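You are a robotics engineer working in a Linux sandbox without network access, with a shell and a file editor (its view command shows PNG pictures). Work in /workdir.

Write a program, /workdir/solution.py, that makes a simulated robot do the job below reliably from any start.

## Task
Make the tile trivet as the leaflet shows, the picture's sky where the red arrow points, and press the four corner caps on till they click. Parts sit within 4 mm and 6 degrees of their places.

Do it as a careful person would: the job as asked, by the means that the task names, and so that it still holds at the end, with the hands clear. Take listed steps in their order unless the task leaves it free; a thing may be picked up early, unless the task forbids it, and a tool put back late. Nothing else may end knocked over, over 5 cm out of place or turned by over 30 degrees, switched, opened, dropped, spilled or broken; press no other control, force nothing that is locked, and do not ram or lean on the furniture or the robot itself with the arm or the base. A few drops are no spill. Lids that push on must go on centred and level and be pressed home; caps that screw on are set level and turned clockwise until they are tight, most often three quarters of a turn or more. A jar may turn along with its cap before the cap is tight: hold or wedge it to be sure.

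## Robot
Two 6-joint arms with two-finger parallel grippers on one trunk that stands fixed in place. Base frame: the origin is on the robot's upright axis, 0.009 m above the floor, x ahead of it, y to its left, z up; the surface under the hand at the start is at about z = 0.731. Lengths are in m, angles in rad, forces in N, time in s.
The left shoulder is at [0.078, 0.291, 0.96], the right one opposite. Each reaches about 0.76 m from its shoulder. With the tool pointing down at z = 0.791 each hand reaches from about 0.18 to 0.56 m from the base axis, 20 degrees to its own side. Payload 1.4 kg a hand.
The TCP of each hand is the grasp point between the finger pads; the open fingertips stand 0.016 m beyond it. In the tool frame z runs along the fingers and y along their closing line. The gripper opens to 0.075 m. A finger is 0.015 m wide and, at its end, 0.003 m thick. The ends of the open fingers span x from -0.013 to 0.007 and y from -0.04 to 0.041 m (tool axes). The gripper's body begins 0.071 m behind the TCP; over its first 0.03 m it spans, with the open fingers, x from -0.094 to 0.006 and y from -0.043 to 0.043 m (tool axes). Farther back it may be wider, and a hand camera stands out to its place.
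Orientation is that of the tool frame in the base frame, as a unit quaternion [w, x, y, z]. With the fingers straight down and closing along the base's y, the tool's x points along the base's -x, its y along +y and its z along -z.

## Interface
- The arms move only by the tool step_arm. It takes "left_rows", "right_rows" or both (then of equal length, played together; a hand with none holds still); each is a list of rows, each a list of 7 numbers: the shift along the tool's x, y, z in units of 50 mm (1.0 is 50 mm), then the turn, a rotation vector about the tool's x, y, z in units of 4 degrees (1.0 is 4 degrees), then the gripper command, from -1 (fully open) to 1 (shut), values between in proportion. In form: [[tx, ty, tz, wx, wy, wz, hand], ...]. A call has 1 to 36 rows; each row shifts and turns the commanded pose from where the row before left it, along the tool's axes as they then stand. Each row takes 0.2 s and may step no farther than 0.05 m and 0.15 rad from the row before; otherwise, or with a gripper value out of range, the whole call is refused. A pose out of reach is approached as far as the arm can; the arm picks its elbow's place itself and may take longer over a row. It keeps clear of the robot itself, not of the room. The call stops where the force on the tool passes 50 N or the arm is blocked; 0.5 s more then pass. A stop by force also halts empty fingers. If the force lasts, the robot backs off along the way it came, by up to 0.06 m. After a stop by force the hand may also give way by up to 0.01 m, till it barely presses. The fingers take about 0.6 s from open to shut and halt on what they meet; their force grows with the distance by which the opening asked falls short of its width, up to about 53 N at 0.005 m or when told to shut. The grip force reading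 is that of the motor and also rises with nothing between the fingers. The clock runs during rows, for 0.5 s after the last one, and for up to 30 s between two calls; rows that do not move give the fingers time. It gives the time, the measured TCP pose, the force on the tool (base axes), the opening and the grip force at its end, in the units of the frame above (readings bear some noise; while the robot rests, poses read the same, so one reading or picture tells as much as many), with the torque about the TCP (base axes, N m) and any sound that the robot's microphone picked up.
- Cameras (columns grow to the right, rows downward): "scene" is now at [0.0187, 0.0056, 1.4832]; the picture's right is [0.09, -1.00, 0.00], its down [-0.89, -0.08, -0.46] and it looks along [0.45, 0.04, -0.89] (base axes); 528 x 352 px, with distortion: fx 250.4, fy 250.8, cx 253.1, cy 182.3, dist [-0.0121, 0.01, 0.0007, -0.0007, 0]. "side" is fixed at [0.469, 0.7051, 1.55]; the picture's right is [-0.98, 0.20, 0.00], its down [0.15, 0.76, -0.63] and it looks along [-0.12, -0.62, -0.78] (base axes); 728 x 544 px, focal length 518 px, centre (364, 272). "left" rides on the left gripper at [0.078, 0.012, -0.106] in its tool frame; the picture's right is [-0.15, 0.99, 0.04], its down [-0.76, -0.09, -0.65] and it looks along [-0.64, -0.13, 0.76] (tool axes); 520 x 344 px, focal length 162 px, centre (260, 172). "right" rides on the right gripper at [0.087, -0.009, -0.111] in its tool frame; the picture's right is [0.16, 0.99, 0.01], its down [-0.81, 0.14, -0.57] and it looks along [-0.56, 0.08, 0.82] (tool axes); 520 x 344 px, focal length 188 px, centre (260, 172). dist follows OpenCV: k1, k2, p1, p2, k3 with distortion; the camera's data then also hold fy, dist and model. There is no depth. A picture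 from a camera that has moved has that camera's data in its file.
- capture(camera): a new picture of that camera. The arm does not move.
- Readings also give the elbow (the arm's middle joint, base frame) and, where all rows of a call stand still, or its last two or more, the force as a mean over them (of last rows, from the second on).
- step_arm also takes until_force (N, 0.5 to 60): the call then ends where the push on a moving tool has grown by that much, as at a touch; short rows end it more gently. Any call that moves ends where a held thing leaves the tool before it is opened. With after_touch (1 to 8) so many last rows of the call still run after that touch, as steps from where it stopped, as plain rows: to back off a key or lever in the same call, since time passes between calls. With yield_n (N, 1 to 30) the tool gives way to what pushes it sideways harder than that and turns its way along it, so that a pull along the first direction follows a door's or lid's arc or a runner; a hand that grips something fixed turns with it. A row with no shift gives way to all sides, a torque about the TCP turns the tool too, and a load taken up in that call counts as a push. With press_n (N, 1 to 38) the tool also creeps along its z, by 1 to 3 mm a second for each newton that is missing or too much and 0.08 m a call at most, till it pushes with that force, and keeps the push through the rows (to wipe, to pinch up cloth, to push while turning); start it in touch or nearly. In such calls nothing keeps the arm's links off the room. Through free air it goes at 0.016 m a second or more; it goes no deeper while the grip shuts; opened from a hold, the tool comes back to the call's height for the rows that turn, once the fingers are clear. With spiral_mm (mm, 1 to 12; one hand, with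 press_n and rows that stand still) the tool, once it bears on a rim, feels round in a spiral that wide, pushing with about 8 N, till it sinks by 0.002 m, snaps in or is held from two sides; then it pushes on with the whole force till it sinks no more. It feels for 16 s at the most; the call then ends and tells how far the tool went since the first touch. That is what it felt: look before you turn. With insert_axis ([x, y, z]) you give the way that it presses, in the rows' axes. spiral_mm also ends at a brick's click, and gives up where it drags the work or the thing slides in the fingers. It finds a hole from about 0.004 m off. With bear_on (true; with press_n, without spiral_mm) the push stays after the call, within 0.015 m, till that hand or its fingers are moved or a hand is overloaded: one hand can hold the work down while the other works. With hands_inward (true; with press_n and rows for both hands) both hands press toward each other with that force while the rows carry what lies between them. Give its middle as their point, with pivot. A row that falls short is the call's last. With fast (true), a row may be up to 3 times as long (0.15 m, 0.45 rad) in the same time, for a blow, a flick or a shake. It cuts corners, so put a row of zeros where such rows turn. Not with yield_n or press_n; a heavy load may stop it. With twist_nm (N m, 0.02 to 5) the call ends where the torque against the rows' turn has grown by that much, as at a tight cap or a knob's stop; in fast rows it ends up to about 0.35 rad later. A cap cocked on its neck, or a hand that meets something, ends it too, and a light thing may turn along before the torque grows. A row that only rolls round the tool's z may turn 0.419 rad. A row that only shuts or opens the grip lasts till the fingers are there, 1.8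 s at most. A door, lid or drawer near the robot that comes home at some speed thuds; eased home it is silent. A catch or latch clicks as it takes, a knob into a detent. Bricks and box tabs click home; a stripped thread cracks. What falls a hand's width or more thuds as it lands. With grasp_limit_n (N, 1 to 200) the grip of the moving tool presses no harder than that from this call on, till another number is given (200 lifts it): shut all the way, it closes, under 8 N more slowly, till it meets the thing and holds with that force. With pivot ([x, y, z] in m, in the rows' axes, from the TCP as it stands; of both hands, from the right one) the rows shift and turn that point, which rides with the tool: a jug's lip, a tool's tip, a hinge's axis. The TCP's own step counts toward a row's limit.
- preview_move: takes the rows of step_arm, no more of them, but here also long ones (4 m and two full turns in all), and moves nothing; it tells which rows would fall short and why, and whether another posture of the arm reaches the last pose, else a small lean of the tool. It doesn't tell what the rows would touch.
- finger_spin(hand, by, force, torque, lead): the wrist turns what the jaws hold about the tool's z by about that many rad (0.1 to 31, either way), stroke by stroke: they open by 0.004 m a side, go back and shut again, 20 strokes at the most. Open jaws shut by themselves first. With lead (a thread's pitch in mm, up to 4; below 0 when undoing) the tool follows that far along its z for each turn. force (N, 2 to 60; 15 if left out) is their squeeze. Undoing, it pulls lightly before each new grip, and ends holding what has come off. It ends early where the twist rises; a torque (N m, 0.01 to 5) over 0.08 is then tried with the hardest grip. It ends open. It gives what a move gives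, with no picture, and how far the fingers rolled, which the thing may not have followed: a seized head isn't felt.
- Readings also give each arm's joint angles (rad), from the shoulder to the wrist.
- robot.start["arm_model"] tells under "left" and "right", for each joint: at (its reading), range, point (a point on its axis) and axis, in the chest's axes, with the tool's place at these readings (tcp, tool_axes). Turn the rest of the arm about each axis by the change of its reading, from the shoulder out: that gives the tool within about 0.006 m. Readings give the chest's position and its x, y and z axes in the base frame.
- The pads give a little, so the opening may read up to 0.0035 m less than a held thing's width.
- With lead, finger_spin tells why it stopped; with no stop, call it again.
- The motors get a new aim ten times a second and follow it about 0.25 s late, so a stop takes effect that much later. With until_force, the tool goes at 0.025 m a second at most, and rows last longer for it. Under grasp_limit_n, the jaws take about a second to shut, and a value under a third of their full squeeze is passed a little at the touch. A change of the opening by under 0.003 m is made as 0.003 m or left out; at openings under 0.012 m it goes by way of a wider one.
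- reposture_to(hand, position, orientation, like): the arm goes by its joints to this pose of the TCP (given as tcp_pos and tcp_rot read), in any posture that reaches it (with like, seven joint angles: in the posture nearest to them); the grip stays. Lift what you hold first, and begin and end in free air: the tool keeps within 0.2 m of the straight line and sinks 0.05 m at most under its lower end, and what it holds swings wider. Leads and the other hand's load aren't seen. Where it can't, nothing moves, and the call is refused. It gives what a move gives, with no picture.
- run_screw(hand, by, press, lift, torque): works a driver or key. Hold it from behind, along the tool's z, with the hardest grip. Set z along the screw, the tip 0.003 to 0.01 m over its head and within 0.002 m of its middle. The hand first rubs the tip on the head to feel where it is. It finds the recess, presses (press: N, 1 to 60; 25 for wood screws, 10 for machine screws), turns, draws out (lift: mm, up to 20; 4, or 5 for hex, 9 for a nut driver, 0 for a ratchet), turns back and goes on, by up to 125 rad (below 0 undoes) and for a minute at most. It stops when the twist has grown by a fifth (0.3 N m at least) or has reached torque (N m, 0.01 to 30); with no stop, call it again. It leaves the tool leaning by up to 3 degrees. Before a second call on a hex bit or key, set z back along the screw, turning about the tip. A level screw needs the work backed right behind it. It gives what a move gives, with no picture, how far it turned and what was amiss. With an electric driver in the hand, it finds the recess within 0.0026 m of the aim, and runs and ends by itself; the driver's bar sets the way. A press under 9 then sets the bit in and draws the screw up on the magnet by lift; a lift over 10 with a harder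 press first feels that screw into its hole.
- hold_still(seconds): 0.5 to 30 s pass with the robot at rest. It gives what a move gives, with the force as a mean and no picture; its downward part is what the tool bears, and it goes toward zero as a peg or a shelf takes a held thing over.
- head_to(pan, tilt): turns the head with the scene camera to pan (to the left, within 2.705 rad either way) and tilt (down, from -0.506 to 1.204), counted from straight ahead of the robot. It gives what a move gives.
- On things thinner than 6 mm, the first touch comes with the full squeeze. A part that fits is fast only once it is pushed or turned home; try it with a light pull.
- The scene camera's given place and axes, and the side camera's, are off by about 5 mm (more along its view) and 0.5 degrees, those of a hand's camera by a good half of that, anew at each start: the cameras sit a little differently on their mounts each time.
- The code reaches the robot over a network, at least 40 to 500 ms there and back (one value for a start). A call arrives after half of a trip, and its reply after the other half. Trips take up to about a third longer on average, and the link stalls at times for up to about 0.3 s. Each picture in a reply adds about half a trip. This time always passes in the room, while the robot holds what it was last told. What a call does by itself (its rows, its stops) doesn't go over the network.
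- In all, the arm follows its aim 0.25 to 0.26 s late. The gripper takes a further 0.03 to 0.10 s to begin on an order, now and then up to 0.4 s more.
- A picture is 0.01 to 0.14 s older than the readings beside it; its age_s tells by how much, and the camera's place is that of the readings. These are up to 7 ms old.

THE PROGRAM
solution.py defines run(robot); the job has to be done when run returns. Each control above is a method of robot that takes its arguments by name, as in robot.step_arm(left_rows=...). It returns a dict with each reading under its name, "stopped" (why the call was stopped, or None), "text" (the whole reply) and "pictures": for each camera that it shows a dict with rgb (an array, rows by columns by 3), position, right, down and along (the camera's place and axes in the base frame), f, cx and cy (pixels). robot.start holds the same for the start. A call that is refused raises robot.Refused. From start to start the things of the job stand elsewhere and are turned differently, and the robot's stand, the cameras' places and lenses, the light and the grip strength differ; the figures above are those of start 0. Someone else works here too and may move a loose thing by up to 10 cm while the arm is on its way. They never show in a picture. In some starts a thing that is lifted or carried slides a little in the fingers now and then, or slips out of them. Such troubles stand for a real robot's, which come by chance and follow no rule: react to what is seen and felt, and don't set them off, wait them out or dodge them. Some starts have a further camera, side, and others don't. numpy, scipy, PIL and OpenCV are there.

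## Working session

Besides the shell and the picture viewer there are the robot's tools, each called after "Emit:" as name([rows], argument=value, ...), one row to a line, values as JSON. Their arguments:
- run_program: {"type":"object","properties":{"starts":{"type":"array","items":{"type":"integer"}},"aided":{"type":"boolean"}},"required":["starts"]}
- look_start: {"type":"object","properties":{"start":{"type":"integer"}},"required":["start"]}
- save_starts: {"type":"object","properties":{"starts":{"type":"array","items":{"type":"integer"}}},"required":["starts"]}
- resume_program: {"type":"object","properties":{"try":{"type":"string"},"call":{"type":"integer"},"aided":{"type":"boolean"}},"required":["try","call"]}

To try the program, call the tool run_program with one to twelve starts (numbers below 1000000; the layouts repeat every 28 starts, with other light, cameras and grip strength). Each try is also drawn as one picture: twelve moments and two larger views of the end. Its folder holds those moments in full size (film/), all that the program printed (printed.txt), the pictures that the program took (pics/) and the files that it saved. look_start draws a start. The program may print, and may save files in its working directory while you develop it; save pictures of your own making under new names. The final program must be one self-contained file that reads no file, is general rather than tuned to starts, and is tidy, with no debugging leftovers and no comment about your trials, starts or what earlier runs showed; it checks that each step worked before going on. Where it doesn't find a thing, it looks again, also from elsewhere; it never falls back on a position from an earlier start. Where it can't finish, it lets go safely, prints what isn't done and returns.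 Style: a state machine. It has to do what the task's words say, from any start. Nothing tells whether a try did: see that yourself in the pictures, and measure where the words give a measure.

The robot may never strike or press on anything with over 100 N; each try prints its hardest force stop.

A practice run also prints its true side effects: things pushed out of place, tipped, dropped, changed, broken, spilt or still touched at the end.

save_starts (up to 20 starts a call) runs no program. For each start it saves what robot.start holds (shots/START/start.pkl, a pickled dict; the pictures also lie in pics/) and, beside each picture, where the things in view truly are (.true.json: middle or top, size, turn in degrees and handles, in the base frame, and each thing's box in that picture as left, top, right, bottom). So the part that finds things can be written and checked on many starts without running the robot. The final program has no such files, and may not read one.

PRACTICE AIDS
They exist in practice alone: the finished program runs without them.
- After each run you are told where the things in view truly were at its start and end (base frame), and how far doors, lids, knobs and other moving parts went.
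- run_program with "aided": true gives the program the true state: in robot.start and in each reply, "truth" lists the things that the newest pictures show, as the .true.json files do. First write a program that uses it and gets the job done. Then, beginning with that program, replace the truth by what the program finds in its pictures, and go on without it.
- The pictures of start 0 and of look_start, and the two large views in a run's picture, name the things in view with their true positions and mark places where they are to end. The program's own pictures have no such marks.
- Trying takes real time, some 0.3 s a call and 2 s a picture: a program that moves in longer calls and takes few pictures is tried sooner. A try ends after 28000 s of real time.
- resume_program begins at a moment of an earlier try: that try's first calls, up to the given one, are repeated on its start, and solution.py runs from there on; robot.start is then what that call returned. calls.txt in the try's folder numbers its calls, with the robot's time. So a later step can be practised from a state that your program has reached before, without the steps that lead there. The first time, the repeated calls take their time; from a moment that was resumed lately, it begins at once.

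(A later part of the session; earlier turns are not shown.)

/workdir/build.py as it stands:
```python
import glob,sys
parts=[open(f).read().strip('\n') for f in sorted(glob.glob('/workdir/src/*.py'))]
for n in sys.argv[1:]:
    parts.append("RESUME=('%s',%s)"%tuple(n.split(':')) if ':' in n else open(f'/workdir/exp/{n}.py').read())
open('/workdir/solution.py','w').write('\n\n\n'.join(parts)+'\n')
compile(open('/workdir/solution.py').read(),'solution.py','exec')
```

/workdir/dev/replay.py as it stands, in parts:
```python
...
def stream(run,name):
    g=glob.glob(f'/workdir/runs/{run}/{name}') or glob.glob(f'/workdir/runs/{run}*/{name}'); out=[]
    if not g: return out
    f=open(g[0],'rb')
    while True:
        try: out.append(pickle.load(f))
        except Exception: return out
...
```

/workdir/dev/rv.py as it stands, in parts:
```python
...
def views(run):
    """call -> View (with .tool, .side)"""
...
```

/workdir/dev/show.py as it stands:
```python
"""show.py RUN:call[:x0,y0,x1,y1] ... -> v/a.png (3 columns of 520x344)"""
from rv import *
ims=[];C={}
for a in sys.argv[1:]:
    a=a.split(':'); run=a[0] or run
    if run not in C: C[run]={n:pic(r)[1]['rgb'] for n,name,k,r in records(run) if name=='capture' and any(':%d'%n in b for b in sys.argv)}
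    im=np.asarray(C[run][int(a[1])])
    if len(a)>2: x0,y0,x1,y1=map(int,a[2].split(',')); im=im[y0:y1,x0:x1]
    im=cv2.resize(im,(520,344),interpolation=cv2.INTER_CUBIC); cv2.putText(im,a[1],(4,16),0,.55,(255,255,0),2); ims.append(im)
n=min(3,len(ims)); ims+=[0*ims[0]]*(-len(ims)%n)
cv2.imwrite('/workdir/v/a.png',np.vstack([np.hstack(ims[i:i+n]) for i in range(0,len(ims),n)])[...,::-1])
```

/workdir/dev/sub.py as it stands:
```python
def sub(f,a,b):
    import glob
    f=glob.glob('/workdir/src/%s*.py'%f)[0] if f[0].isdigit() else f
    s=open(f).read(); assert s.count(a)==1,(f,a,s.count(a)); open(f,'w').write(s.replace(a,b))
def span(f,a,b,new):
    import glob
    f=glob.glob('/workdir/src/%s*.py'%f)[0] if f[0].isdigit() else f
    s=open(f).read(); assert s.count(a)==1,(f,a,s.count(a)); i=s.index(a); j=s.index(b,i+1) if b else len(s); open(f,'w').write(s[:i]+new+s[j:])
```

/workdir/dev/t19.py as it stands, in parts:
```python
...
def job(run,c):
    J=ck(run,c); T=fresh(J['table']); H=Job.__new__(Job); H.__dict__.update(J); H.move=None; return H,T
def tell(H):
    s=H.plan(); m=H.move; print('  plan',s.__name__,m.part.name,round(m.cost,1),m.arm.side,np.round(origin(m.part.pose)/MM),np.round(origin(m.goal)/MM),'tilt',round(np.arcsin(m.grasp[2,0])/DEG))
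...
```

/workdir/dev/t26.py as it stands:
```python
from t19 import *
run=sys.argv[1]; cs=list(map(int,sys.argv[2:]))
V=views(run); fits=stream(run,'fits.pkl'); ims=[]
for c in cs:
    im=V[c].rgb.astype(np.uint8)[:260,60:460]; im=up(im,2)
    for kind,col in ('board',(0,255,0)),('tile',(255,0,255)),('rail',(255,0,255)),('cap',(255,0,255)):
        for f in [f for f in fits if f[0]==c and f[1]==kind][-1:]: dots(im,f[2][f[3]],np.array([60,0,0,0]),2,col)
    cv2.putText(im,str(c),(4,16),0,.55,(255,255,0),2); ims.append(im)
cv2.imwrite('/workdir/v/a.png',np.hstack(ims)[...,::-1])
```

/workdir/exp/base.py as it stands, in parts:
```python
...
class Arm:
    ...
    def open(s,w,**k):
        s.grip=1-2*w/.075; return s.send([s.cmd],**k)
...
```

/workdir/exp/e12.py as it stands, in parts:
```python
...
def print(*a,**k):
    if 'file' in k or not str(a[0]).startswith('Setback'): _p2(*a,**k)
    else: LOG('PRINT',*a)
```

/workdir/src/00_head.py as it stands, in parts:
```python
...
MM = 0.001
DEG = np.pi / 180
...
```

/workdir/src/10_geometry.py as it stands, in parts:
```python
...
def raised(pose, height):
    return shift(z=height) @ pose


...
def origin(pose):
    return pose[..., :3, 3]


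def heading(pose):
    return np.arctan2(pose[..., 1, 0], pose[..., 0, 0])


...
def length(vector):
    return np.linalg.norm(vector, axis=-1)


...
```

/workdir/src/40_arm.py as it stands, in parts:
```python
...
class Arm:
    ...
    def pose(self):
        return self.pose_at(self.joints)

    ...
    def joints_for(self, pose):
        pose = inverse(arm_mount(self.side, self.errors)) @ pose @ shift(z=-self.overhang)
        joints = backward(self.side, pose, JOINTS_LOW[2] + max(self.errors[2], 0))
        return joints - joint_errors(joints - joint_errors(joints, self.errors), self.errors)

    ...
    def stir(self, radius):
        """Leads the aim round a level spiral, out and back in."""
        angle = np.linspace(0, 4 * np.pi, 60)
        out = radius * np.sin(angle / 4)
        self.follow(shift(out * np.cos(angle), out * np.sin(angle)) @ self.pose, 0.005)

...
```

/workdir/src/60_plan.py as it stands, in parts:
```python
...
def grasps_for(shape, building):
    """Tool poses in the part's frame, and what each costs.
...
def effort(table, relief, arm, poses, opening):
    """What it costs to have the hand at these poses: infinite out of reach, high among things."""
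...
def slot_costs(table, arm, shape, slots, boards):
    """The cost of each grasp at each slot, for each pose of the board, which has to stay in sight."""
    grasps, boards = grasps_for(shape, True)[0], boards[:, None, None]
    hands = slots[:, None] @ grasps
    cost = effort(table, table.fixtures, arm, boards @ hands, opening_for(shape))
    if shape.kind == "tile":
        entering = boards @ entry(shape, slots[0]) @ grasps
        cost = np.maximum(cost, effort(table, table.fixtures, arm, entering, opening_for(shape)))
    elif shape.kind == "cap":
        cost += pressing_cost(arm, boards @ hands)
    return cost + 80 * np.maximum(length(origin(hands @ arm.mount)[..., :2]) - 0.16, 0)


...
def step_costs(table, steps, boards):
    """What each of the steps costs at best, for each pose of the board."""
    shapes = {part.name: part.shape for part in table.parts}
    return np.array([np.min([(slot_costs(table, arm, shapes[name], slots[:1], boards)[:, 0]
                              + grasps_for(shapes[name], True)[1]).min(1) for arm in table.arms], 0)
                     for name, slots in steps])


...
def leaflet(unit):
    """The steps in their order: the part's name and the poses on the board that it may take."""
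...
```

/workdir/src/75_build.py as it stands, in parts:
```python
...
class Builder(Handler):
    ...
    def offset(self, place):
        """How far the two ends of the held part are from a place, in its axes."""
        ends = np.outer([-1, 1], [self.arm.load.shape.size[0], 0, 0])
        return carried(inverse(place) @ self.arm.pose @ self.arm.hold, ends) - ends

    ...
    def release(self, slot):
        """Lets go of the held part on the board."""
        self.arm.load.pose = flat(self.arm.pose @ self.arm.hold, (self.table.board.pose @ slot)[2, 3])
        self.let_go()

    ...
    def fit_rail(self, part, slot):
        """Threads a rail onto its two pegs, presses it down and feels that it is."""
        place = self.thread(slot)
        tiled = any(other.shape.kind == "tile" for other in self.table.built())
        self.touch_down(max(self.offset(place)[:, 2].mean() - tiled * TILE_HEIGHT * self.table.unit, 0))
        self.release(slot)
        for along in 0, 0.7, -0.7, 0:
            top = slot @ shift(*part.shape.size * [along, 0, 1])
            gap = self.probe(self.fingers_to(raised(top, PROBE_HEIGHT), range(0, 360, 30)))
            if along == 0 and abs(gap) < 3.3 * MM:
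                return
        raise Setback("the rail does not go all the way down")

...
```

View /workdir/v/a.png

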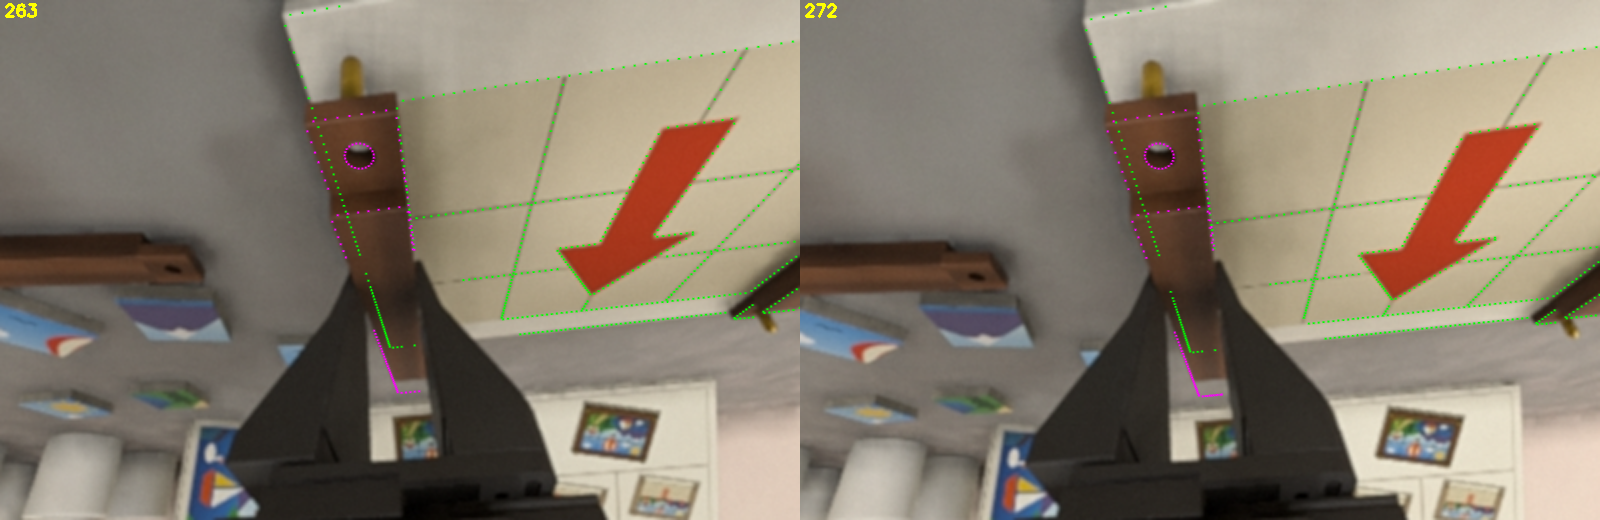

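```bash
cd /workdir; ./lg 032_start62 276 470 'STATE|travel|fit|search|grip|PRINT' | awk '$1>=375' | cut -c1-150 | head -70; ./lg 032_start62 226 233 | grep -v fit; cd dev; python t26.py 032_start62 232 428
```

```text
376 fit board [-2.3 -1.3 0 0 0 0.5] 0.79
376 STATE plan long rail t=625 real=725
376 STATE build long rail t=625 real=725
376 STATE move 1.62 left long rail [258.5 120.1] -90 -> [501.6 -3.7] -86 tilt -5.0
376 travel left [258.6 166.2 802.5] [-0.7 0.2 2.4 0.4 -0.1 -0.8]
379 search rail [-4.5 1.5 -1] 0.72
379 fit rail [0.3 -0.5 -0.3 0 0.2 -0.2] 0.91
379 fit rail [0 0.1 0.1 0 0.1 -0.1] 0.91
379 fit rail [-0.4 0 -0.3 0 0.2 0] 0.93
381 search rail [1.5 1.5 -1] 0.7
381 fit rail [-0.4 0.5 0.3 0 0 -0.1] 0.85
383 grip 0.0 19.8 [-0.2 0.1 -0.4]
385 fit rail [0.8 0.5 -0.4 0 -0.7 -0.2] 0.87
385 fit rail [1 -0.5 -0.3 0 -0.9 -0.2] 0.87
385 travel left [497.6 43.4 808.9] [-0.6 1.2 0.6 1.2 -0.1 -0.9]
387 fit_rail
388 fit rail [0.6 0.1 -0.6 -0.1 -1 0.1] 0.87
388 fit rail [0.6 0.1 -0.6 -0.1 -1 0.1] 0.87
388 fit board [0.3 0.8 -0.2 0 0.2 -0.6] 0.4
388 search board [-4 20 0] 0.55
388 fit board [1.5 -2.2 -0.9 0.7 0.1 -0.9] 0.87
391 fit rail [-0.6 1.2 -0.2 0 0.3 0.4] 0.95
391 fit rail [-0.6 0.2 -0.1 0 0.3 0.4] 0.95
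391 fit board [0.1 -2.4 -0.9 0.9 0.2 -0.3] 0.85
394 fit rail [0.1 -1.7 -0.1 0 -0.2 -0.1] 0.83
394 fit rail [0.1 -0.7 -0.1 0 -0.2 -0.1] 0.9
394 fit board [0.4 -2.2 -0.3 0.9 0.1 -0.6] 0.85
397 fit rail [0.2 0.4 0 0 0.2 -0.1] 0.88
397 fit rail [0.2 -0.6 0 0 0.1 -0.1] 0.9
397 fit board [0.5 -1.6 -0.7 0.9 0.2 -0.6] 0.83
402 fit rail [-0.7 0.1 -0.2 0 -0.1 0.3] 0.88
402 fit rail [0.1 0.1 -0.2 0 0.1 0.3] 0.88
402 fit board [-0.1 -2.6 -0.6 0.8 0.1 -1] 0.84
407 fit rail [0.4 -0.5 -0.2 0 -0.1 -0.1] 0.78
407 fit rail [0.3 -0.5 -0.2 0 -0.4 0] 0.95
407 fit board [0.3 -2.6 -0.8 0.9 0.2 -0.1] 0.84
412 fit rail [-0.6 0.3 0 0 0.4 -0.1] 0.88
412 fit rail [-0.6 0.3 0 0 0.4 -0.1] 0.88
412 fit board [-0.2 -1.8 -0.3 0.8 0.1 -0.5] 0.83
417 fit rail [-0.3 0.5 -0.1 0 0.3 0] 0.9
417 fit rail [-0.3 0.5 -0.1 0 0.3 0] 0.9
417 fit board [0.6 -1.3 -0.6 0.9 0.1 -0.5] 0.83
422 fit rail [0.7 -0.4 -0.2 0 -0.4 0] 0.91
422 fit rail [0.7 -0.4 -0.2 0 -0.4 0] 0.91
422 fit board [0 -2.2 -0.5 0.8 0.1 -0.6] 0.85
427 fit rail [-0.4 0 0.1 0 0.2 -0.1] 0.87
427 fit rail [-0.4 0 0.1 0 0.2 -0.1] 0.87
427 fit board [0.3 -1.4 -0.6 0.9 0.1 -0.5] 0.84
431 PRINT Setback: the long rail does not come to rest over its place
431 STATE recover long rail t=688 real=794
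432 travel left [296.6 178.7 805.4] [-0.4 0.2 2.3 0.5 0.1 1.5]
439 grip 28.8 28.8 [0.4 -0.7 -1.4]
440 STATE survey long rail t=705 real=811
440 travel left [200 560 976] [1.1 0.2 1.6 1.2 0 0]
443 fit board [-1.2 -2.4 0 0 0 0.2] 0.78
443 STATE plan long rail t=710 real=816
443 STATE build long rail t=710 real=816
443 STATE move 1.62 left long rail [319.3 218.7] 60 -> [501.7 -3.6] -86 tilt -5.0
443 travel left [296.1 178.9 802.5] [-0.4 0.2 2.4 0.5 0.1 1.5]
446 search rail [-7.5 0 -1] 0.75
446 fit rail [0.2 -0.5 -1.1 -0.1 -0.2 -0.4] 0.87
446 fit rail [1.4 0 -1.4 0 0 -0.1] 0.91
446 fit rail [0.2 -0.1 -1.6 0 0 0] 0.92
448 search rail [1.5 -1.5 -1] 0.69
448 fit rail [0.8 -0.3 -2.1 -0.1 -0.1 -0.2] 0.9
450 search rail [0 -1.5 -1] 0.7
450 fit rail [0.4 -0.6 -2.6 -0.1 -0.1 -0.2] 0.91
452 grip 0.0 19.8 [-0.2 -0.2 -0.1]
454 fit rail [0.2 0.1 -0.6 -0.1 -0.6 0.6] 0.83
454 fit rail [0.2 1.1 -0.6 -0.1 -0.5 0.6] 0.84
226 go [-2.9 11.4 -25.2] left [-0.5 -0.7 0.8] [-0.2 -0.2 -0.1]
227 search rail [-10.5 1.5 0] 0.76
228 go [0.2 0.2 -20.9] left [0.8 0 -0.9] [-0.3 0 0.1]
229 go [0.8 0 -0.9] left [0.6 -0.2 0] [-0.1 0 0.1]
230 grip 0.0 19.8 [-0.3 -0.4 -0.6]
231 go [0 0 20] left [0.9 -0.2 0.8] [0.2 -0.2 0]
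232 travel left [406 -119.6 809.2] [-0.9 1.1 0.7 0.9 0.4 1]Traceback (most recent call last):
  File "/workdir/dev/t26.py", line 5, in <module>
    im=V[c].rgb.astype(np.uint8)[:260,60:460]; im=up(im,2)
       ~^^^
KeyError: 428
```

View /workdir/v/a.png

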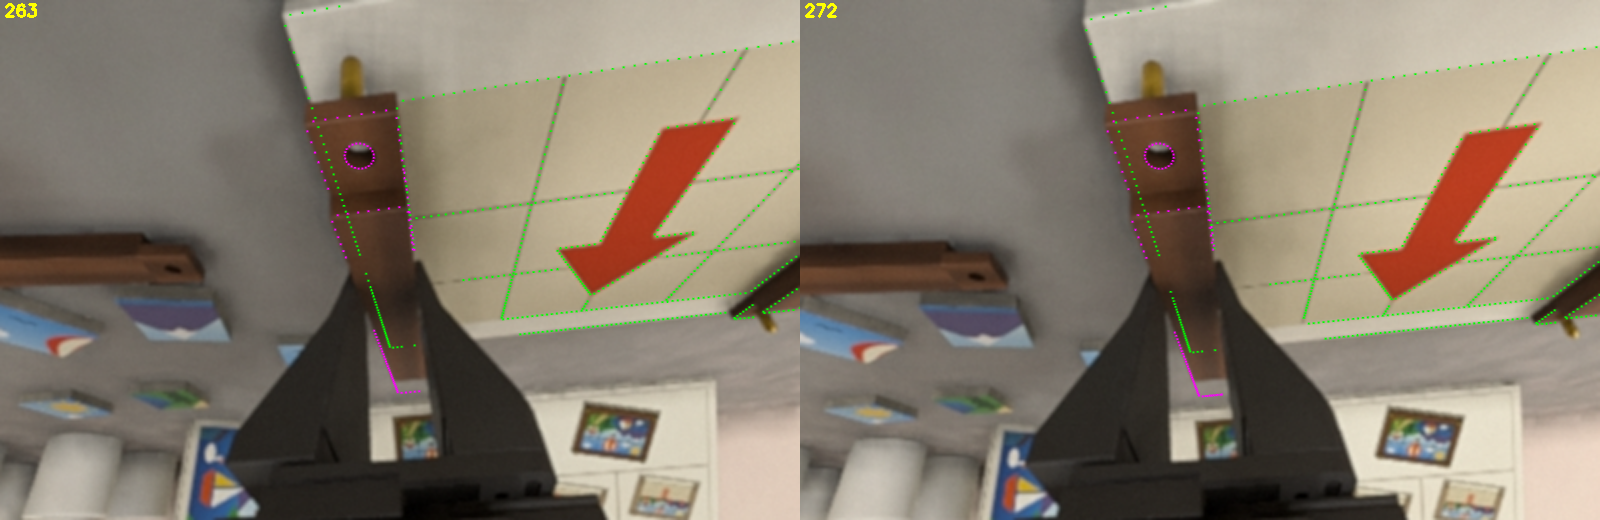

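```bash
cd /workdir; ./lg 032_start62 455 520 'STATE|fit board|PRINT|stir|GAP' | cut -c1-150 | head -30; ./lg 032_start62 397 412 'offset|go'; cd dev; python t26.py 032_start62 391 427
```

```text
457 fit board [0.5 0.3 0.3 0 0.1 0.5] 0.44
457 fit board [0.1 -0.3 -0.1 0.8 0.1 0.7] 0.86
460 fit board [0.8 -2.5 -0.4 0.9 0.1 -0.9] 0.85
463 fit board [0.5 -1.9 -0.9 0.9 0.1 -0.5] 0.85
466 fit board [0.2 -1.6 -0.7 0.8 0.1 -0.2] 0.86
471 fit board [-0.2 -1.2 -0.6 0.8 0.1 0.1] 0.88
479 fit board [0 -1.6 1 0.2 0.6 0.4] 0.79
485 GAP left -2.1
485 STATE survey tile 1 of row 1 t=766 real=869
488 fit board [-1.9 -1.5 0 0 0 0.3] 0.79
488 STATE plan tile 1 of row 1 t=772 real=875
488 STATE move_over tile 1 of row 1 t=772 real=876
488 STATE move 7.11 right tile 1 of row 1 [634 -426] 3 -> [300 200] 60 tilt -30.0
507 STATE survey tile 1 of row 1 t=804 real=902
510 fit board [-1.5 -1.5 0 0 0 0] 0.78
510 STATE plan tile 1 of row 1 t=811 real=908
510 STATE build tile 1 of row 1 t=811 real=909
510 STATE move 0.54 left tile 1 of row 1 [300.1 202.1] 60 -> [461.6 69.1] -86 tilt 10.0
397 offset [-3.3 -3.9 0.2 -3.3 -3 -1.4]
397 offset [-3.3 -3.9 0.2 -3.3 -3 -1.4]
398 go [2.3 -1.7 0.2] left [1.1 -1.4 -4.9] [0.1 -0.1 0]
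398 offset [-2.8 -2.4 5.1 -2.8 -2.2 4.2]
399 go [1.3 -1.3 -2.4] left [3.7 -1.8 4.7] [-0.3 0.1 -0.2]
399 offset [-3.4 -4.6 -2.1 -3.4 -5.5 -2.3]
400 go [2.5 -1.5 1.1] left [0.6 -1.8 -0.9] [0.1 0.1 0.2]
400 offset [-3.6 -3 -0.3 -3.6 -2.7 -0.1]
401 go [1.6 -1.7 0.1] left [2.2 -1.8 1.6] [-0.2 -0.1 0.1]
402 offset [-4.2 -3 -1.9 -4.2 -1.6 -2]
402 offset [-4.2 -3 -1.9 -4.2 -1.6 -2]
403 go [1.7 -2.4 1.2] left [3 -2.7 2] [-0.2 -0.3 0.1]
403 offset [-4.7 -4.1 -2.4 -4.7 -3.4 -3.5]
404 go [2 -2.2 1.4] left [2 1.3 -1.4] [0.2 0.2 -0.1]
404 offset [-1.2 -3.9 0 -1.2 -4.1 0.2]
405 go [2 -0.4 0] left [2.3 -0.6 0] [0 0 0]
405 offset [-1.3 -4.2 0.1 -1.3 -4.4 0.2]
406 go [2.2 -0.5 0] left [0.2 0 -1.2] [0.2 0.2 -0.2]
407 offset [0.3 -3 -0.1 0.3 -3.7 2.7]
407 offset [0.3 -3 -0.1 0.3 -3.7 2.7]
408 go [1.9 0.2 -0.4] left [2.8 -2 -1.7] [0.1 -0.1 0]
408 offset [-2.1 -3.7 1.8 -2.1 -4.1 2.6]
409 go [2 -0.9 -1] left [2.2 -1.6 1.6] [0 -0.2 0.1]
409 offset [-2.9 -4.1 -0.5 -2.9 -4 -0.8]
410 go [2.1 -1.3 0.3] left [1.9 -1.4 -0.3] [0 0 0]
410 offset [-3 -3.9 0.1 -3 -3.7 -0.2]
411 go [2 -1.3 0] left [2.3 -2.5 1.1] [-0.2 0.1 0.1]
412 offset [-4.5 -3.5 -0.4 -4.5 -3.4 -2.4]
412 offset [-4.5 -3.5 -0.4 -4.5 -3.4 -2.4]
```

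View /workdir/v/a.png

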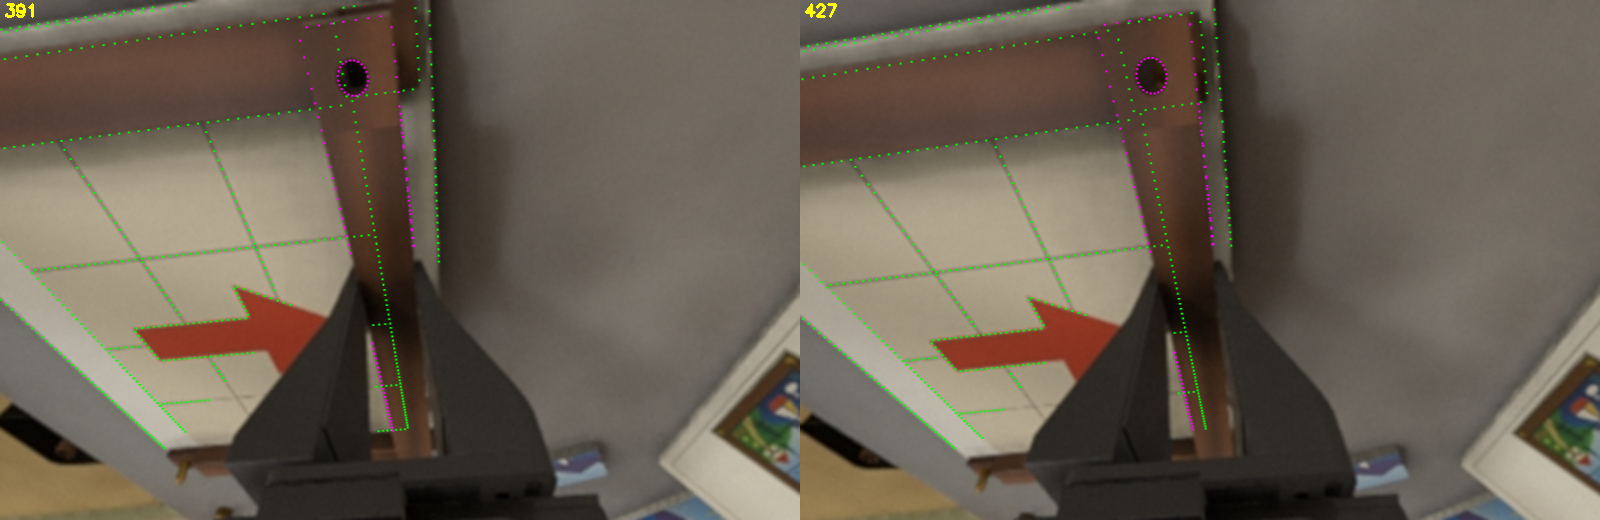

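```bash
cd /workdir/dev; cat > t31.py <<'E'
from t19 import *
run=sys.argv[1]; a,b=int(sys.argv[2]),int(sys.argv[3])
looks={l[0]:l for l in stream(run,'looks.pkl')}; last={}
H,T=job(run,a); arms={x.side:x for x in H.arms}
for f in stream(run,'fits.pkl'):
    if a<=f[0]<=b and f[0] in looks: last[f[0],f[1]]=f
for (c,k),f in last.items():
    if k=='board':
        l=looks[c]; r=[g for (cc,kk),g in last.items() if cc==c and kk!='board']
        print(c,np.round(origin(f[6])/MM,1),round(heading(f[6])/DEG,1),'hand',np.round(origin(l[3])/MM,1),np.round(arms[l[1]].joints_for(l[3]),2), r and np.round(r[0][6][2,:2]/DEG,1))
E
python t31.py 032_start62 233 275; echo;  python t31.py 032_start62 386 431; cd ..; ./lg 032_start58 340 392 'STATE|GAP|PRINT|stir|fingers_to|let_go'; ./lg 032_start58 392 450 'STATE|GAP|PRINT|stir|FOUND'
```

```text
235 [423.3  -6.  753. ] -83.5 hand [ 405.5 -120.1  809.7] [-0.94  1.12  0.75  0.93  0.36  1.04] [ 0.8 -0.1]
237 [424.9  -4.8 753. ] -83.3 hand [ 408.2 -119.6  799.5] [-0.94  1.15  0.73  0.92  0.35  1.04] [1.3 0. ]
240 [422.2  -6.2 752.9] -83.4 hand [ 401.9 -120.4  801.2] [-0.94  1.13  0.77  0.92  0.35  1.05] [ 0.9 -0.2]
243 [421.2  -7.2 752.2] -83.6 hand [ 398.9 -121.2  800.7] [-0.95  1.13  0.78  0.91  0.34  1.04] [-0.2 -0.2]
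248 [421.2  -6.8 753. ] -83.5 hand [ 396.3 -120.6  797.7] [-0.95  1.13  0.79  0.91  0.34  1.05] [0.2 0.1]
253 [420.3  -8.2 752.6] -84.0 hand [ 394.6 -121.5  799.6] [-0.95  1.13  0.77  0.93  0.33  1.04] [-0.4  0.1]
258 [420.4  -7.7 753.2] -84.1 hand [ 394.4 -121.   800.2] [-0.95  1.13  0.78  0.92  0.33  1.04] [0.1 0.2]
263 [419.6  -8.2 752.5] -84.1 hand [ 393.7 -121.4  799.8] [-0.96  1.12  0.79  0.91  0.34  1.05] [0.2 0. ]
267 [419.5  -8.8 752.7] -84.4 hand [ 393.1 -122.3  798.5] [-0.96  1.12  0.79  0.91  0.33  1.04] [ 0.4 -0.1]
272 [418.8  -9.6 752.9] -84.7 hand [ 392.2 -122.4  798.1] [-0.96  1.12  0.79  0.91  0.32  1.04] [ 0.7 -0.1]

388 [430.5  -7.9 752.5] -85.7 hand [497.   41.6 808.4] [-0.6   1.2   0.61  1.18 -0.05 -0.86] [ 0.7 -0.1]
391 [437.   -6.  752.6] -85.5 hand [511.2  46.6 793.6] [-0.58  1.32  0.44  1.23 -0.03 -0.87] [-0.4  0.6]
394 [434.9  -6.6 753.2] -85.6 hand [513.2  48.3 793.1] [-0.58  1.3   0.47  1.21 -0.04 -0.89] [0.2 0.9]
397 [436.3  -7.  752.7] -85.7 hand [513.7  49.4 794.5] [-0.58  1.32  0.44  1.23 -0.03 -0.88] [-0.6  0.8]
402 [435.3  -7.  752.8] -85.6 hand [513.8  50.  793.1] [-0.57  1.32  0.44  1.23 -0.03 -0.89] [-0.4  0.7]
407 [435.7  -7.3 752.7] -85.7 hand [514.2  46.5 796.2] [-0.58  1.31  0.44  1.23 -0.03 -0.89] [0.5 1. ]
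412 [435.4  -7.1 753.1] -85.7 hand [513.   50.6 794.4] [-0.58  1.31  0.44  1.23 -0.03 -0.89] [-0.6  0.7]
417 [437.1  -7.6 752.8] -85.6 hand [514.5  48.8 795.9] [-0.58  1.31  0.44  1.24 -0.03 -0.89] [-0.7  0.6]
422 [436.4  -7.6 752.9] -85.6 hand [516.5  46.8 798.5] [-0.58  1.31  0.44  1.23 -0.04 -0.89] [0.5 1.1]
427 [435.   -6.5 752.9] -85.6 hand [513.2  49.6 791. ] [-0.58  1.3   0.49  1.2  -0.03 -0.89] [-0.4  0.8]
350 let_go
353 fingers_to
362 GAP right 5.16
362 fingers_to
371 GAP right 7.01
371 fingers_to
382 GAP right 5.8
382 fingers_to
390 GAP right 5.11
390 PRINT Setback: the rail does not go all the way down
390 STATE recover long rail t=564 real=686
390 let_go
392 STATE survey long rail t=566 real=687
392 STATE survey long rail t=566 real=687
395 STATE plan long rail t=574 real=695
395 STATE move_over long rail t=574 real=696
395 STATE move 4.91 right long rail [494.7 -80.1] -89 -> [340 -360] -90 tilt -0.0
420 STATE survey long rail t=612 real=737
423 STATE plan long rail t=615 real=741
423 STATE build long rail t=615 real=742
423 STATE move 0.27 right long rail [340.1 -359.6] -89 -> [494.2 -80] -89 tilt -0.0
```

```bash
cd /workdir; ./lg 032_start58 338 351 | grep -v 'fit \|search' | cut -c1-130 | uniq; ./lg 032_start58 450 470 'STATE|GAP|PRINT|stir|FOUND' | head -5; ./lg 032_start58 0 330 'GAP|STATE build|PRINT'; cd dev; python - <<'E'
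from t19 import *
print([c for c,v in views('032_start58').items() if 340<c<400])
E
```

```text
338 go [-3.4 0.7 -2.2] left [1.1 2 2.5] [0.2 -0.1 -0.2]
339 offset [2.9 -0.4 -3.5 2.9 -1.3 -1.6]
340 go [0.8 2.8 2.2] left [2 -2.2 1.1] [0.3 0 0.3]
340 offset [-2.3 -2.8 -0.9 -2.3 -1.7 -1.1]
341 go [1.6 -1.8 0.9] left [0.2 -0.5 -0.1] [-0.1 -0.1 0.3]
342 offset [-2.1 -1.9 -0.9 -2.1 0.1 0.5]
343 go [0.6 -2.2 0] left [-1.2 0.9 -2.8] [0 0.1 -0.2]
343 offset [0.9 1.6 3 0.9 0.9 2.7]
344 go [-0.9 0.7 -2.3] left [-2.3 0.3 -2.3] [-0.5 0 -0.2]
345 offset [1 3.5 3.7 1 2.3 3.1]
346 go [-1.5 0.6 -2] left [0.8 -0.9 1.7] [0 0.2 0]
346 offset [-0.6 0.6 0.3 -0.6 0.1 -0.7]
347 offset [0 0.6 0.1 0 0.3 -0.5]
348 nudge [0 0 -15] -> [-0.5 -0.6 -12] [0 0.3 0] [1.4 -0.1 1.5]
348 offset [0.7 0 6.7 0.7 -0.3 7.4]
348 touch_down
349 nudge [0 0 -9.1] -> [0.3 -0.3 -1.2] [0.1 0.3 0.1] [-1.6 0.3 4.4]
350 nudge [0 0 -2] -> [-0.1 0.4 0.1] [0.2 0.1 0] [0.7 0.9 7.5]
350 let_go
351 grip 25.6 25.6 [0 -0.1 0.9]
460 GAP right -0.72
460 STATE survey tile 1 of row 1 t=656 real=783
463 STATE plan tile 1 of row 1 t=664 real=789
463 STATE build tile 1 of row 1 t=664 real=789
463 STATE move 1.15 right tile 1 of row 1 [544.3 -478.8] -180 -> [458.3 -5.7] -89 tilt -15.0
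97 GAP right 0.31
111 GAP left 0.23
210 STATE build short rail t=350 real=492
240 GAP right 0.09
255 PRINT Setback: stopped in row 5 (left hand): the held thing left the tool; the commanded pose is now the measured one
280 STATE build short rail t=442 real=575
319 GAP right 0.52
322 STATE build long rail t=487 real=617
[342, 345, 347, 356, 365, 374, 385, 395, 398]
```

```bash
cd /workdir/dev; python show.py 032_start58:347 :356 :365 :374 :385 :398
```

```text
(no output)
```

View /workdir/v/a.png

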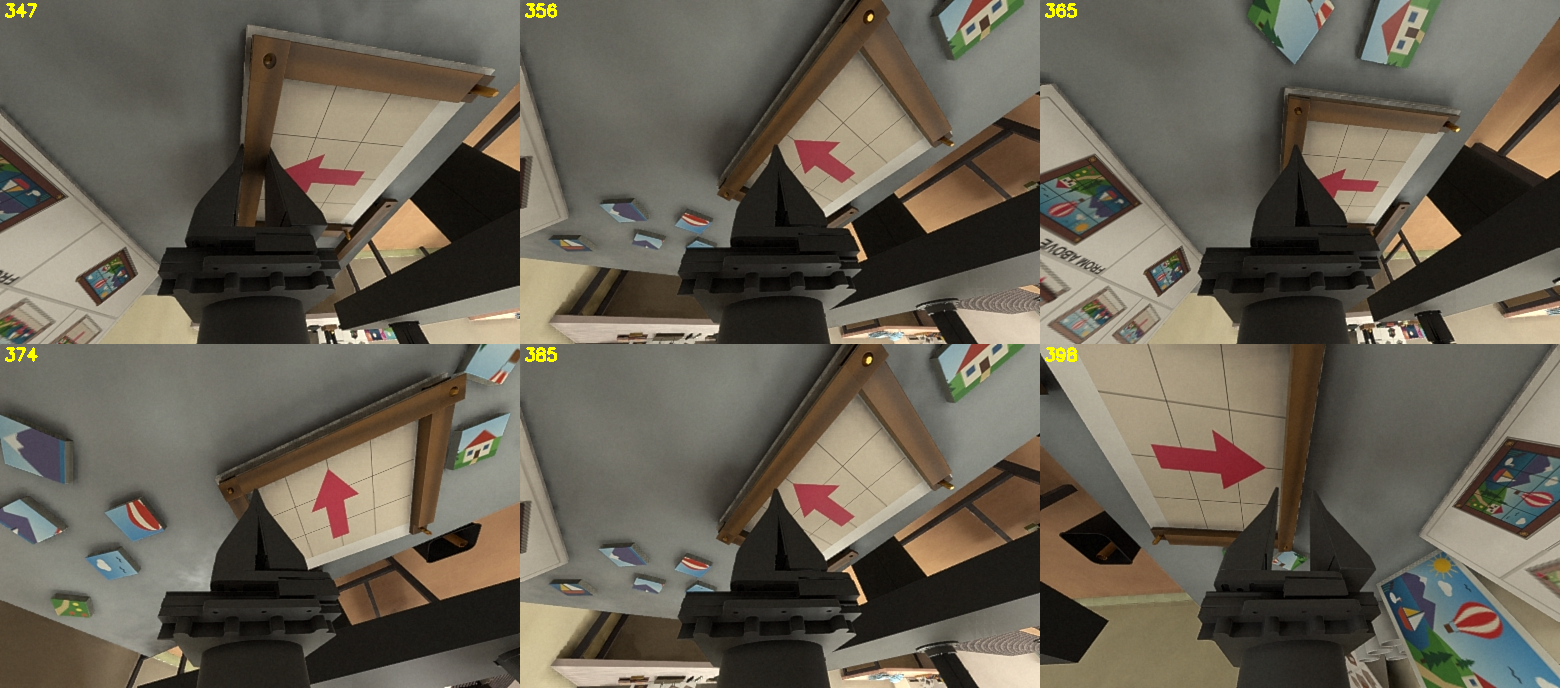

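```bash
cd /workdir/dev; cat > p41.py <<'E'
from sub import *
sub('75','''        self.release(slot)
        for along in 0, 0.7, -0.7, 0:''','''        if self.offset(place)[:, 2].mean() > 4.5 * MM:  # a half lap may have caught on its mate
            self.arm.stir(6 * MM)
        self.release(slot)
        for along in 0, 0.7, -0.7, 0:''')
sub('60','''    """What each of the steps costs at best, for each pose of the board."""
    shapes = {part.name: part.shape for part in table.parts}
    return np.array([np.min([(slot_costs(table, arm, shapes[name], slots[:1], boards)[:, 0]
                              + grasps_for(shapes[name], True)[1]).min(1) for arm in table.arms], 0)
                     for name, slots in steps])
''','''    """What each of the steps costs at best for each pose of the board; more after setbacks at its slot."""
    shapes = {part.name: part.shape for part in table.parts}
    costs = np.array([np.min([(slot_costs(table, arm, shapes[name], slots[:1], boards)[:, 0]
                               + grasps_for(shapes[name], True)[1]).min(1) for arm in table.arms], 0)
                      for name, slots in steps])
    slot = table.board.pose @ steps[0][1][0]
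    costs[0] *= 1 + sum(length(origin(vain - slot)) < 0.08 for vain in table.vain_tries) / 2
    return costs
''')
E
python p41.py; cat > t32.py <<'E'
from t19 import *
seen=set()
for d in sorted(glob.glob('/workdir/runs/0[23]*'),reverse=True):
    run=os.path.basename(d); lay=int(run.split('start')[1])%28
    fs=[int(os.path.basename(f)[:-4]) for f in glob.glob(d+'/ck/*.pkl')]
    if lay in seen or not fs or min(fs)>400: continue
    try: H,T=job(run,None)
    except Exception as e: continue
    if len(H.steps)<20: continue
    seen.add(lay); H.steps=leaflet(T.unit)
    shapes={p.name:p.shape for p in T.parts}; el=[]
    for name,slots in H.steps:
        g,gc=grasps_for(shapes[name],True)
        c=np.array([slot_costs(T,a,shapes[name],slots[:1],T.board.pose[None])[0,0]+gc for a in T.arms])
        w,i=np.unravel_index(c.argmin(),c.shape); el.append((round(T.arms[w].joints_for(T.board.pose@slots[0]@g[i])[2],2),round(c.min(),1),name))
    print(lay,run,np.round(origin(T.board.pose)[:2]/MM),round(heading(T.board.pose)/DEG),'max cost',max(e[1] for e in el),*min(el),'tows',open(d+'/log.txt').read().count('STATE move_board'))
E
python t32.py | sort -n
```

```text
0 032_start56 [419.  98.] -86 max cost 0.5 0.92 0.2 tile 4 of row 1 tows 0
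1 026_start57 [485.  91.] -77 max cost inf 0.41 inf cap tows 1
2 032_start58 [528.  -5.] -81 max cost inf 0.42 inf cap tows 2
3 032_start59 [516.  56.] -51 max cost inf 0.42 inf cap tows 1
4 032_start60 [471. -70.] -92 max cost 5.2 0.77 5.2 long rail tows 1
5 032_start61 [492. -57.] 100 max cost inf 0.42 inf long rail tows 2
6 032_start62 [488. -13.] -82 max cost inf 0.44 inf tile 3 of row 1 tows 2
7 032_start63 [447. -39.] -104 max cost 1.9 0.86 1.9 cap tows 0
8 032_start64 [449. -82.] -84 max cost 1.9 0.84 0.6 tile 1 of row 1 tows 0
9 032_start65 [493. -82.] -82 max cost inf 0.41 inf long rail tows 2
10 032_start66 [444. -62.] -82 max cost 2.0 0.76 1.5 long rail tows 0
11 032_start67 [489. -91.] -104 max cost inf 0.42 inf cap tows 2
12 031_start68 [500. -61.] 166 max cost inf 0.43 inf cap tows 2
13 025_start13 [ 514. -190.] -103 max cost 4.4 0.73 1.7 long rail tows 2
14 024_start14 [531. -10.] -78 max cost inf 0.42 inf long rail tows 2
15 026_start43 [ 407. -103.] -104 max cost 1.9 0.81 0.5 tile 1 of row 1 tows 0
16 029_start16 [ 409. -206.] -101 max cost 0.2 0.88 0.0 cap tows 0
17 031_start45 [494.  55.] -85 max cost inf 0.42 inf long rail tows 1
18 025_start18 [497.  49.] -86 max cost inf 0.42 inf long rail tows 1
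19 031_start47 [ 470. -107.] -81 max cost 5.8 0.76 5.8 long rail tows 1
20 031_start48 [504. 107.] -91 max cost inf 0.42 inf long rail tows 2
21 031_start49 [462.  74.] -91 max cost 4.7 0.83 2.1 cap tows 1
22 023_start22 [471. 121.] -82 max cost 3.0 0.83 0.4 long rail tows 1
23 026_start51 [573.  36.] -91 max cost inf 0.42 inf cap tows 2
24 032_start80 [476.  31.] -91 max cost 7.0 0.73 2.9 tile 3 of row 1 tows 1
25 031_start81 [429.  39.] 96 max cost 1.6 0.81 0.7 long rail tows 0
26 031_start54 [457. -73.] -74 max cost 1.4 0.77 1.4 long rail tows 0
27 026_start55 [528. -34.] -79 max cost inf 0.42 inf long rail tows 1
```

```bash
cd /workdir/dev; cat > p42.py <<'E'
from sub import *
sub('60','''    """What each of the steps costs at best for each pose of the board; more after setbacks at its slot."""
    shapes = {part.name: part.shape for part in table.parts}
    costs = np.array([np.min([(slot_costs(table, arm, shapes[name], slots[:1], boards)[:, 0]
                               + grasps_for(shapes[name], True)[1]).min(1) for arm in table.arms], 0)
                      for name, slots in steps])
    slot = table.board.pose @ steps[0][1][0]
    costs[0] *= 1 + sum(length(origin(vain - slot)) < 0.08 for vain in table.vain_tries) / 2
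    return costs
''','''    """What each of the steps costs at best, for each pose of the board."""
    shapes = {part.name: part.shape for part in table.parts}
    return np.array([np.min([(slot_costs(table, arm, shapes[name], slots[:1], boards)[:, 0]
                              + grasps_for(shapes[name], True)[1]).min(1) for arm in table.arms], 0)
                     for name, slots in steps])
''')
sub('60','''    return cost + 80 * np.maximum(length(origin(hands @ arm.mount)''','''    cost *= 1 + sum(length(origin(vain - table.board.pose @ slots[0])) < 0.08 for vain in table.vain_tries)
    return cost + 80 * np.maximum(length(origin(hands @ arm.mount)''')
sub('60','''    """The cost of each grasp at each slot, for each pose of the board, which has to stay in sight."""
''','''    """The cost of each grasp at each slot, for each pose of the board, which has to stay in sight.

    Awkwardness counts for more after each setback at the slot.
    """
''')
E
python p42.py; python - <<'E'
from t19 import *
H,T=job('032_start62',443); print(len(T.vain_tries)); tell(H)
for i in range(3): T.vain_tries.append(T.vain_tries[0]); tell(H)
E
cd ..; python build.py rec
```

```text
1
  plan build long rail 1.7 left [319. 219. 739.] [502.  -4. 753.] tilt -10
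  plan build long rail 1.7 left [319. 219. 739.] [502.  -4. 753.] tilt -10
  plan build long rail 1.7 left [319. 219. 739.] [502.  -4. 753.] tilt -10
  plan build long rail 1.7 left [319. 219. 739.] [502.  -4. 753.] tilt -10
```

```bash
cd /workdir/dev; python - <<'E'
from t19 import *
H,T=job('032_start62',443); print(origin(T.vain_tries[0])); tell(H); m=H.move; a=m.arm
print(origin(m.goal@m.grasp),a.joints_for(m.goal@m.grasp), effort(T,T.fixtures,a,(m.goal@m.grasp)[None],.03))
for h in 0,.02,.036,.045: print(h,a.joints_for(raised(m.goal@m.grasp,h)))
print(a.errors[:10], a.overhang)
E
cd ..; ./lg 032_start62 385 392 | cut -c1-150
```

```text
[0.51 0.05 0.8 ]
  plan build long rail 1.7 left [319. 219. 739.] [502.  -4. 753.] tilt -10
[0.5  0.04 0.77] [-0.57  1.11  0.92  0.89 -0.14 -0.89] [0.]
0 [-0.57  1.11  0.92  0.89 -0.14 -0.89]
0.02 [-0.57  1.09  0.88  0.95 -0.14 -0.89]
0.036 [-0.57  1.08  0.85  1.   -0.14 -0.89]
0.045 [-0.57  1.07  0.82  1.04 -0.14 -0.89]
[ 0.    0.01 -0.02  0.11 -0.01 -0.04  0.01  0.01  0.2  -0.06] 0.0026848107836710583
385 fit rail [0.8 0.5 -0.4 0 -0.7 -0.2] 0.87
385 fit rail [1 -0.5 -0.3 0 -0.9 -0.2] 0.87
385 travel left [497.6 43.4 808.9] [-0.6 1.2 0.6 1.2 -0.1 -0.9]
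387 go [-1.7 -2.3 -1.2] left [0.7 1.8 0.6] [-0.1 -0.2 0]
387 fit_rail
387 thread
387 align
388 fit rail [0.6 0.1 -0.6 -0.1 -1 0.1] 0.87
388 fit rail [0.6 0.1 -0.6 -0.1 -1 0.1] 0.87
388 fit board [0.3 0.8 -0.2 0 0.2 -0.6] 0.4
388 search board [-4 20 0] 0.55
388 fit board [1.5 -2.2 -0.9 0.7 0.1 -0.9] 0.87
388 offset [3.4 -14.8 13.4 3.4 -15.4 16.9]
388 offset [3.4 -14.8 13.4 3.4 -15.4 16.9]
389 go [14.6 4.2 -14.2] left [1.4 0.8 -1] [-0.2 0.7 0.3]
389 offset [1 -1.9 0.2 1 -0.5 3]
390 go [1.1 0.7 -0.8] left [0 -1 0.7] [0 -0.2 0.1]
391 fit rail [-0.6 1.2 -0.2 0 0.3 0.4] 0.95
391 fit rail [-0.6 0.2 -0.1 0 0.3 0.4] 0.95
391 fit board [0.1 -2.4 -0.9 0.9 0.2 -0.3] 0.85
391 offset [0.2 -6.2 -0.4 0.1 -4.8 -1.4]
391 offset [0.2 -6.2 -0.4 0.1 -4.8 -1.4]
392 go [5.6 0.7 0.8] left [2.4 -0.4 -4.1] [0.2 0.2 0]
392 offset [-0.5 -2.2 3.9 -0.5 -2.3 4.6]
```

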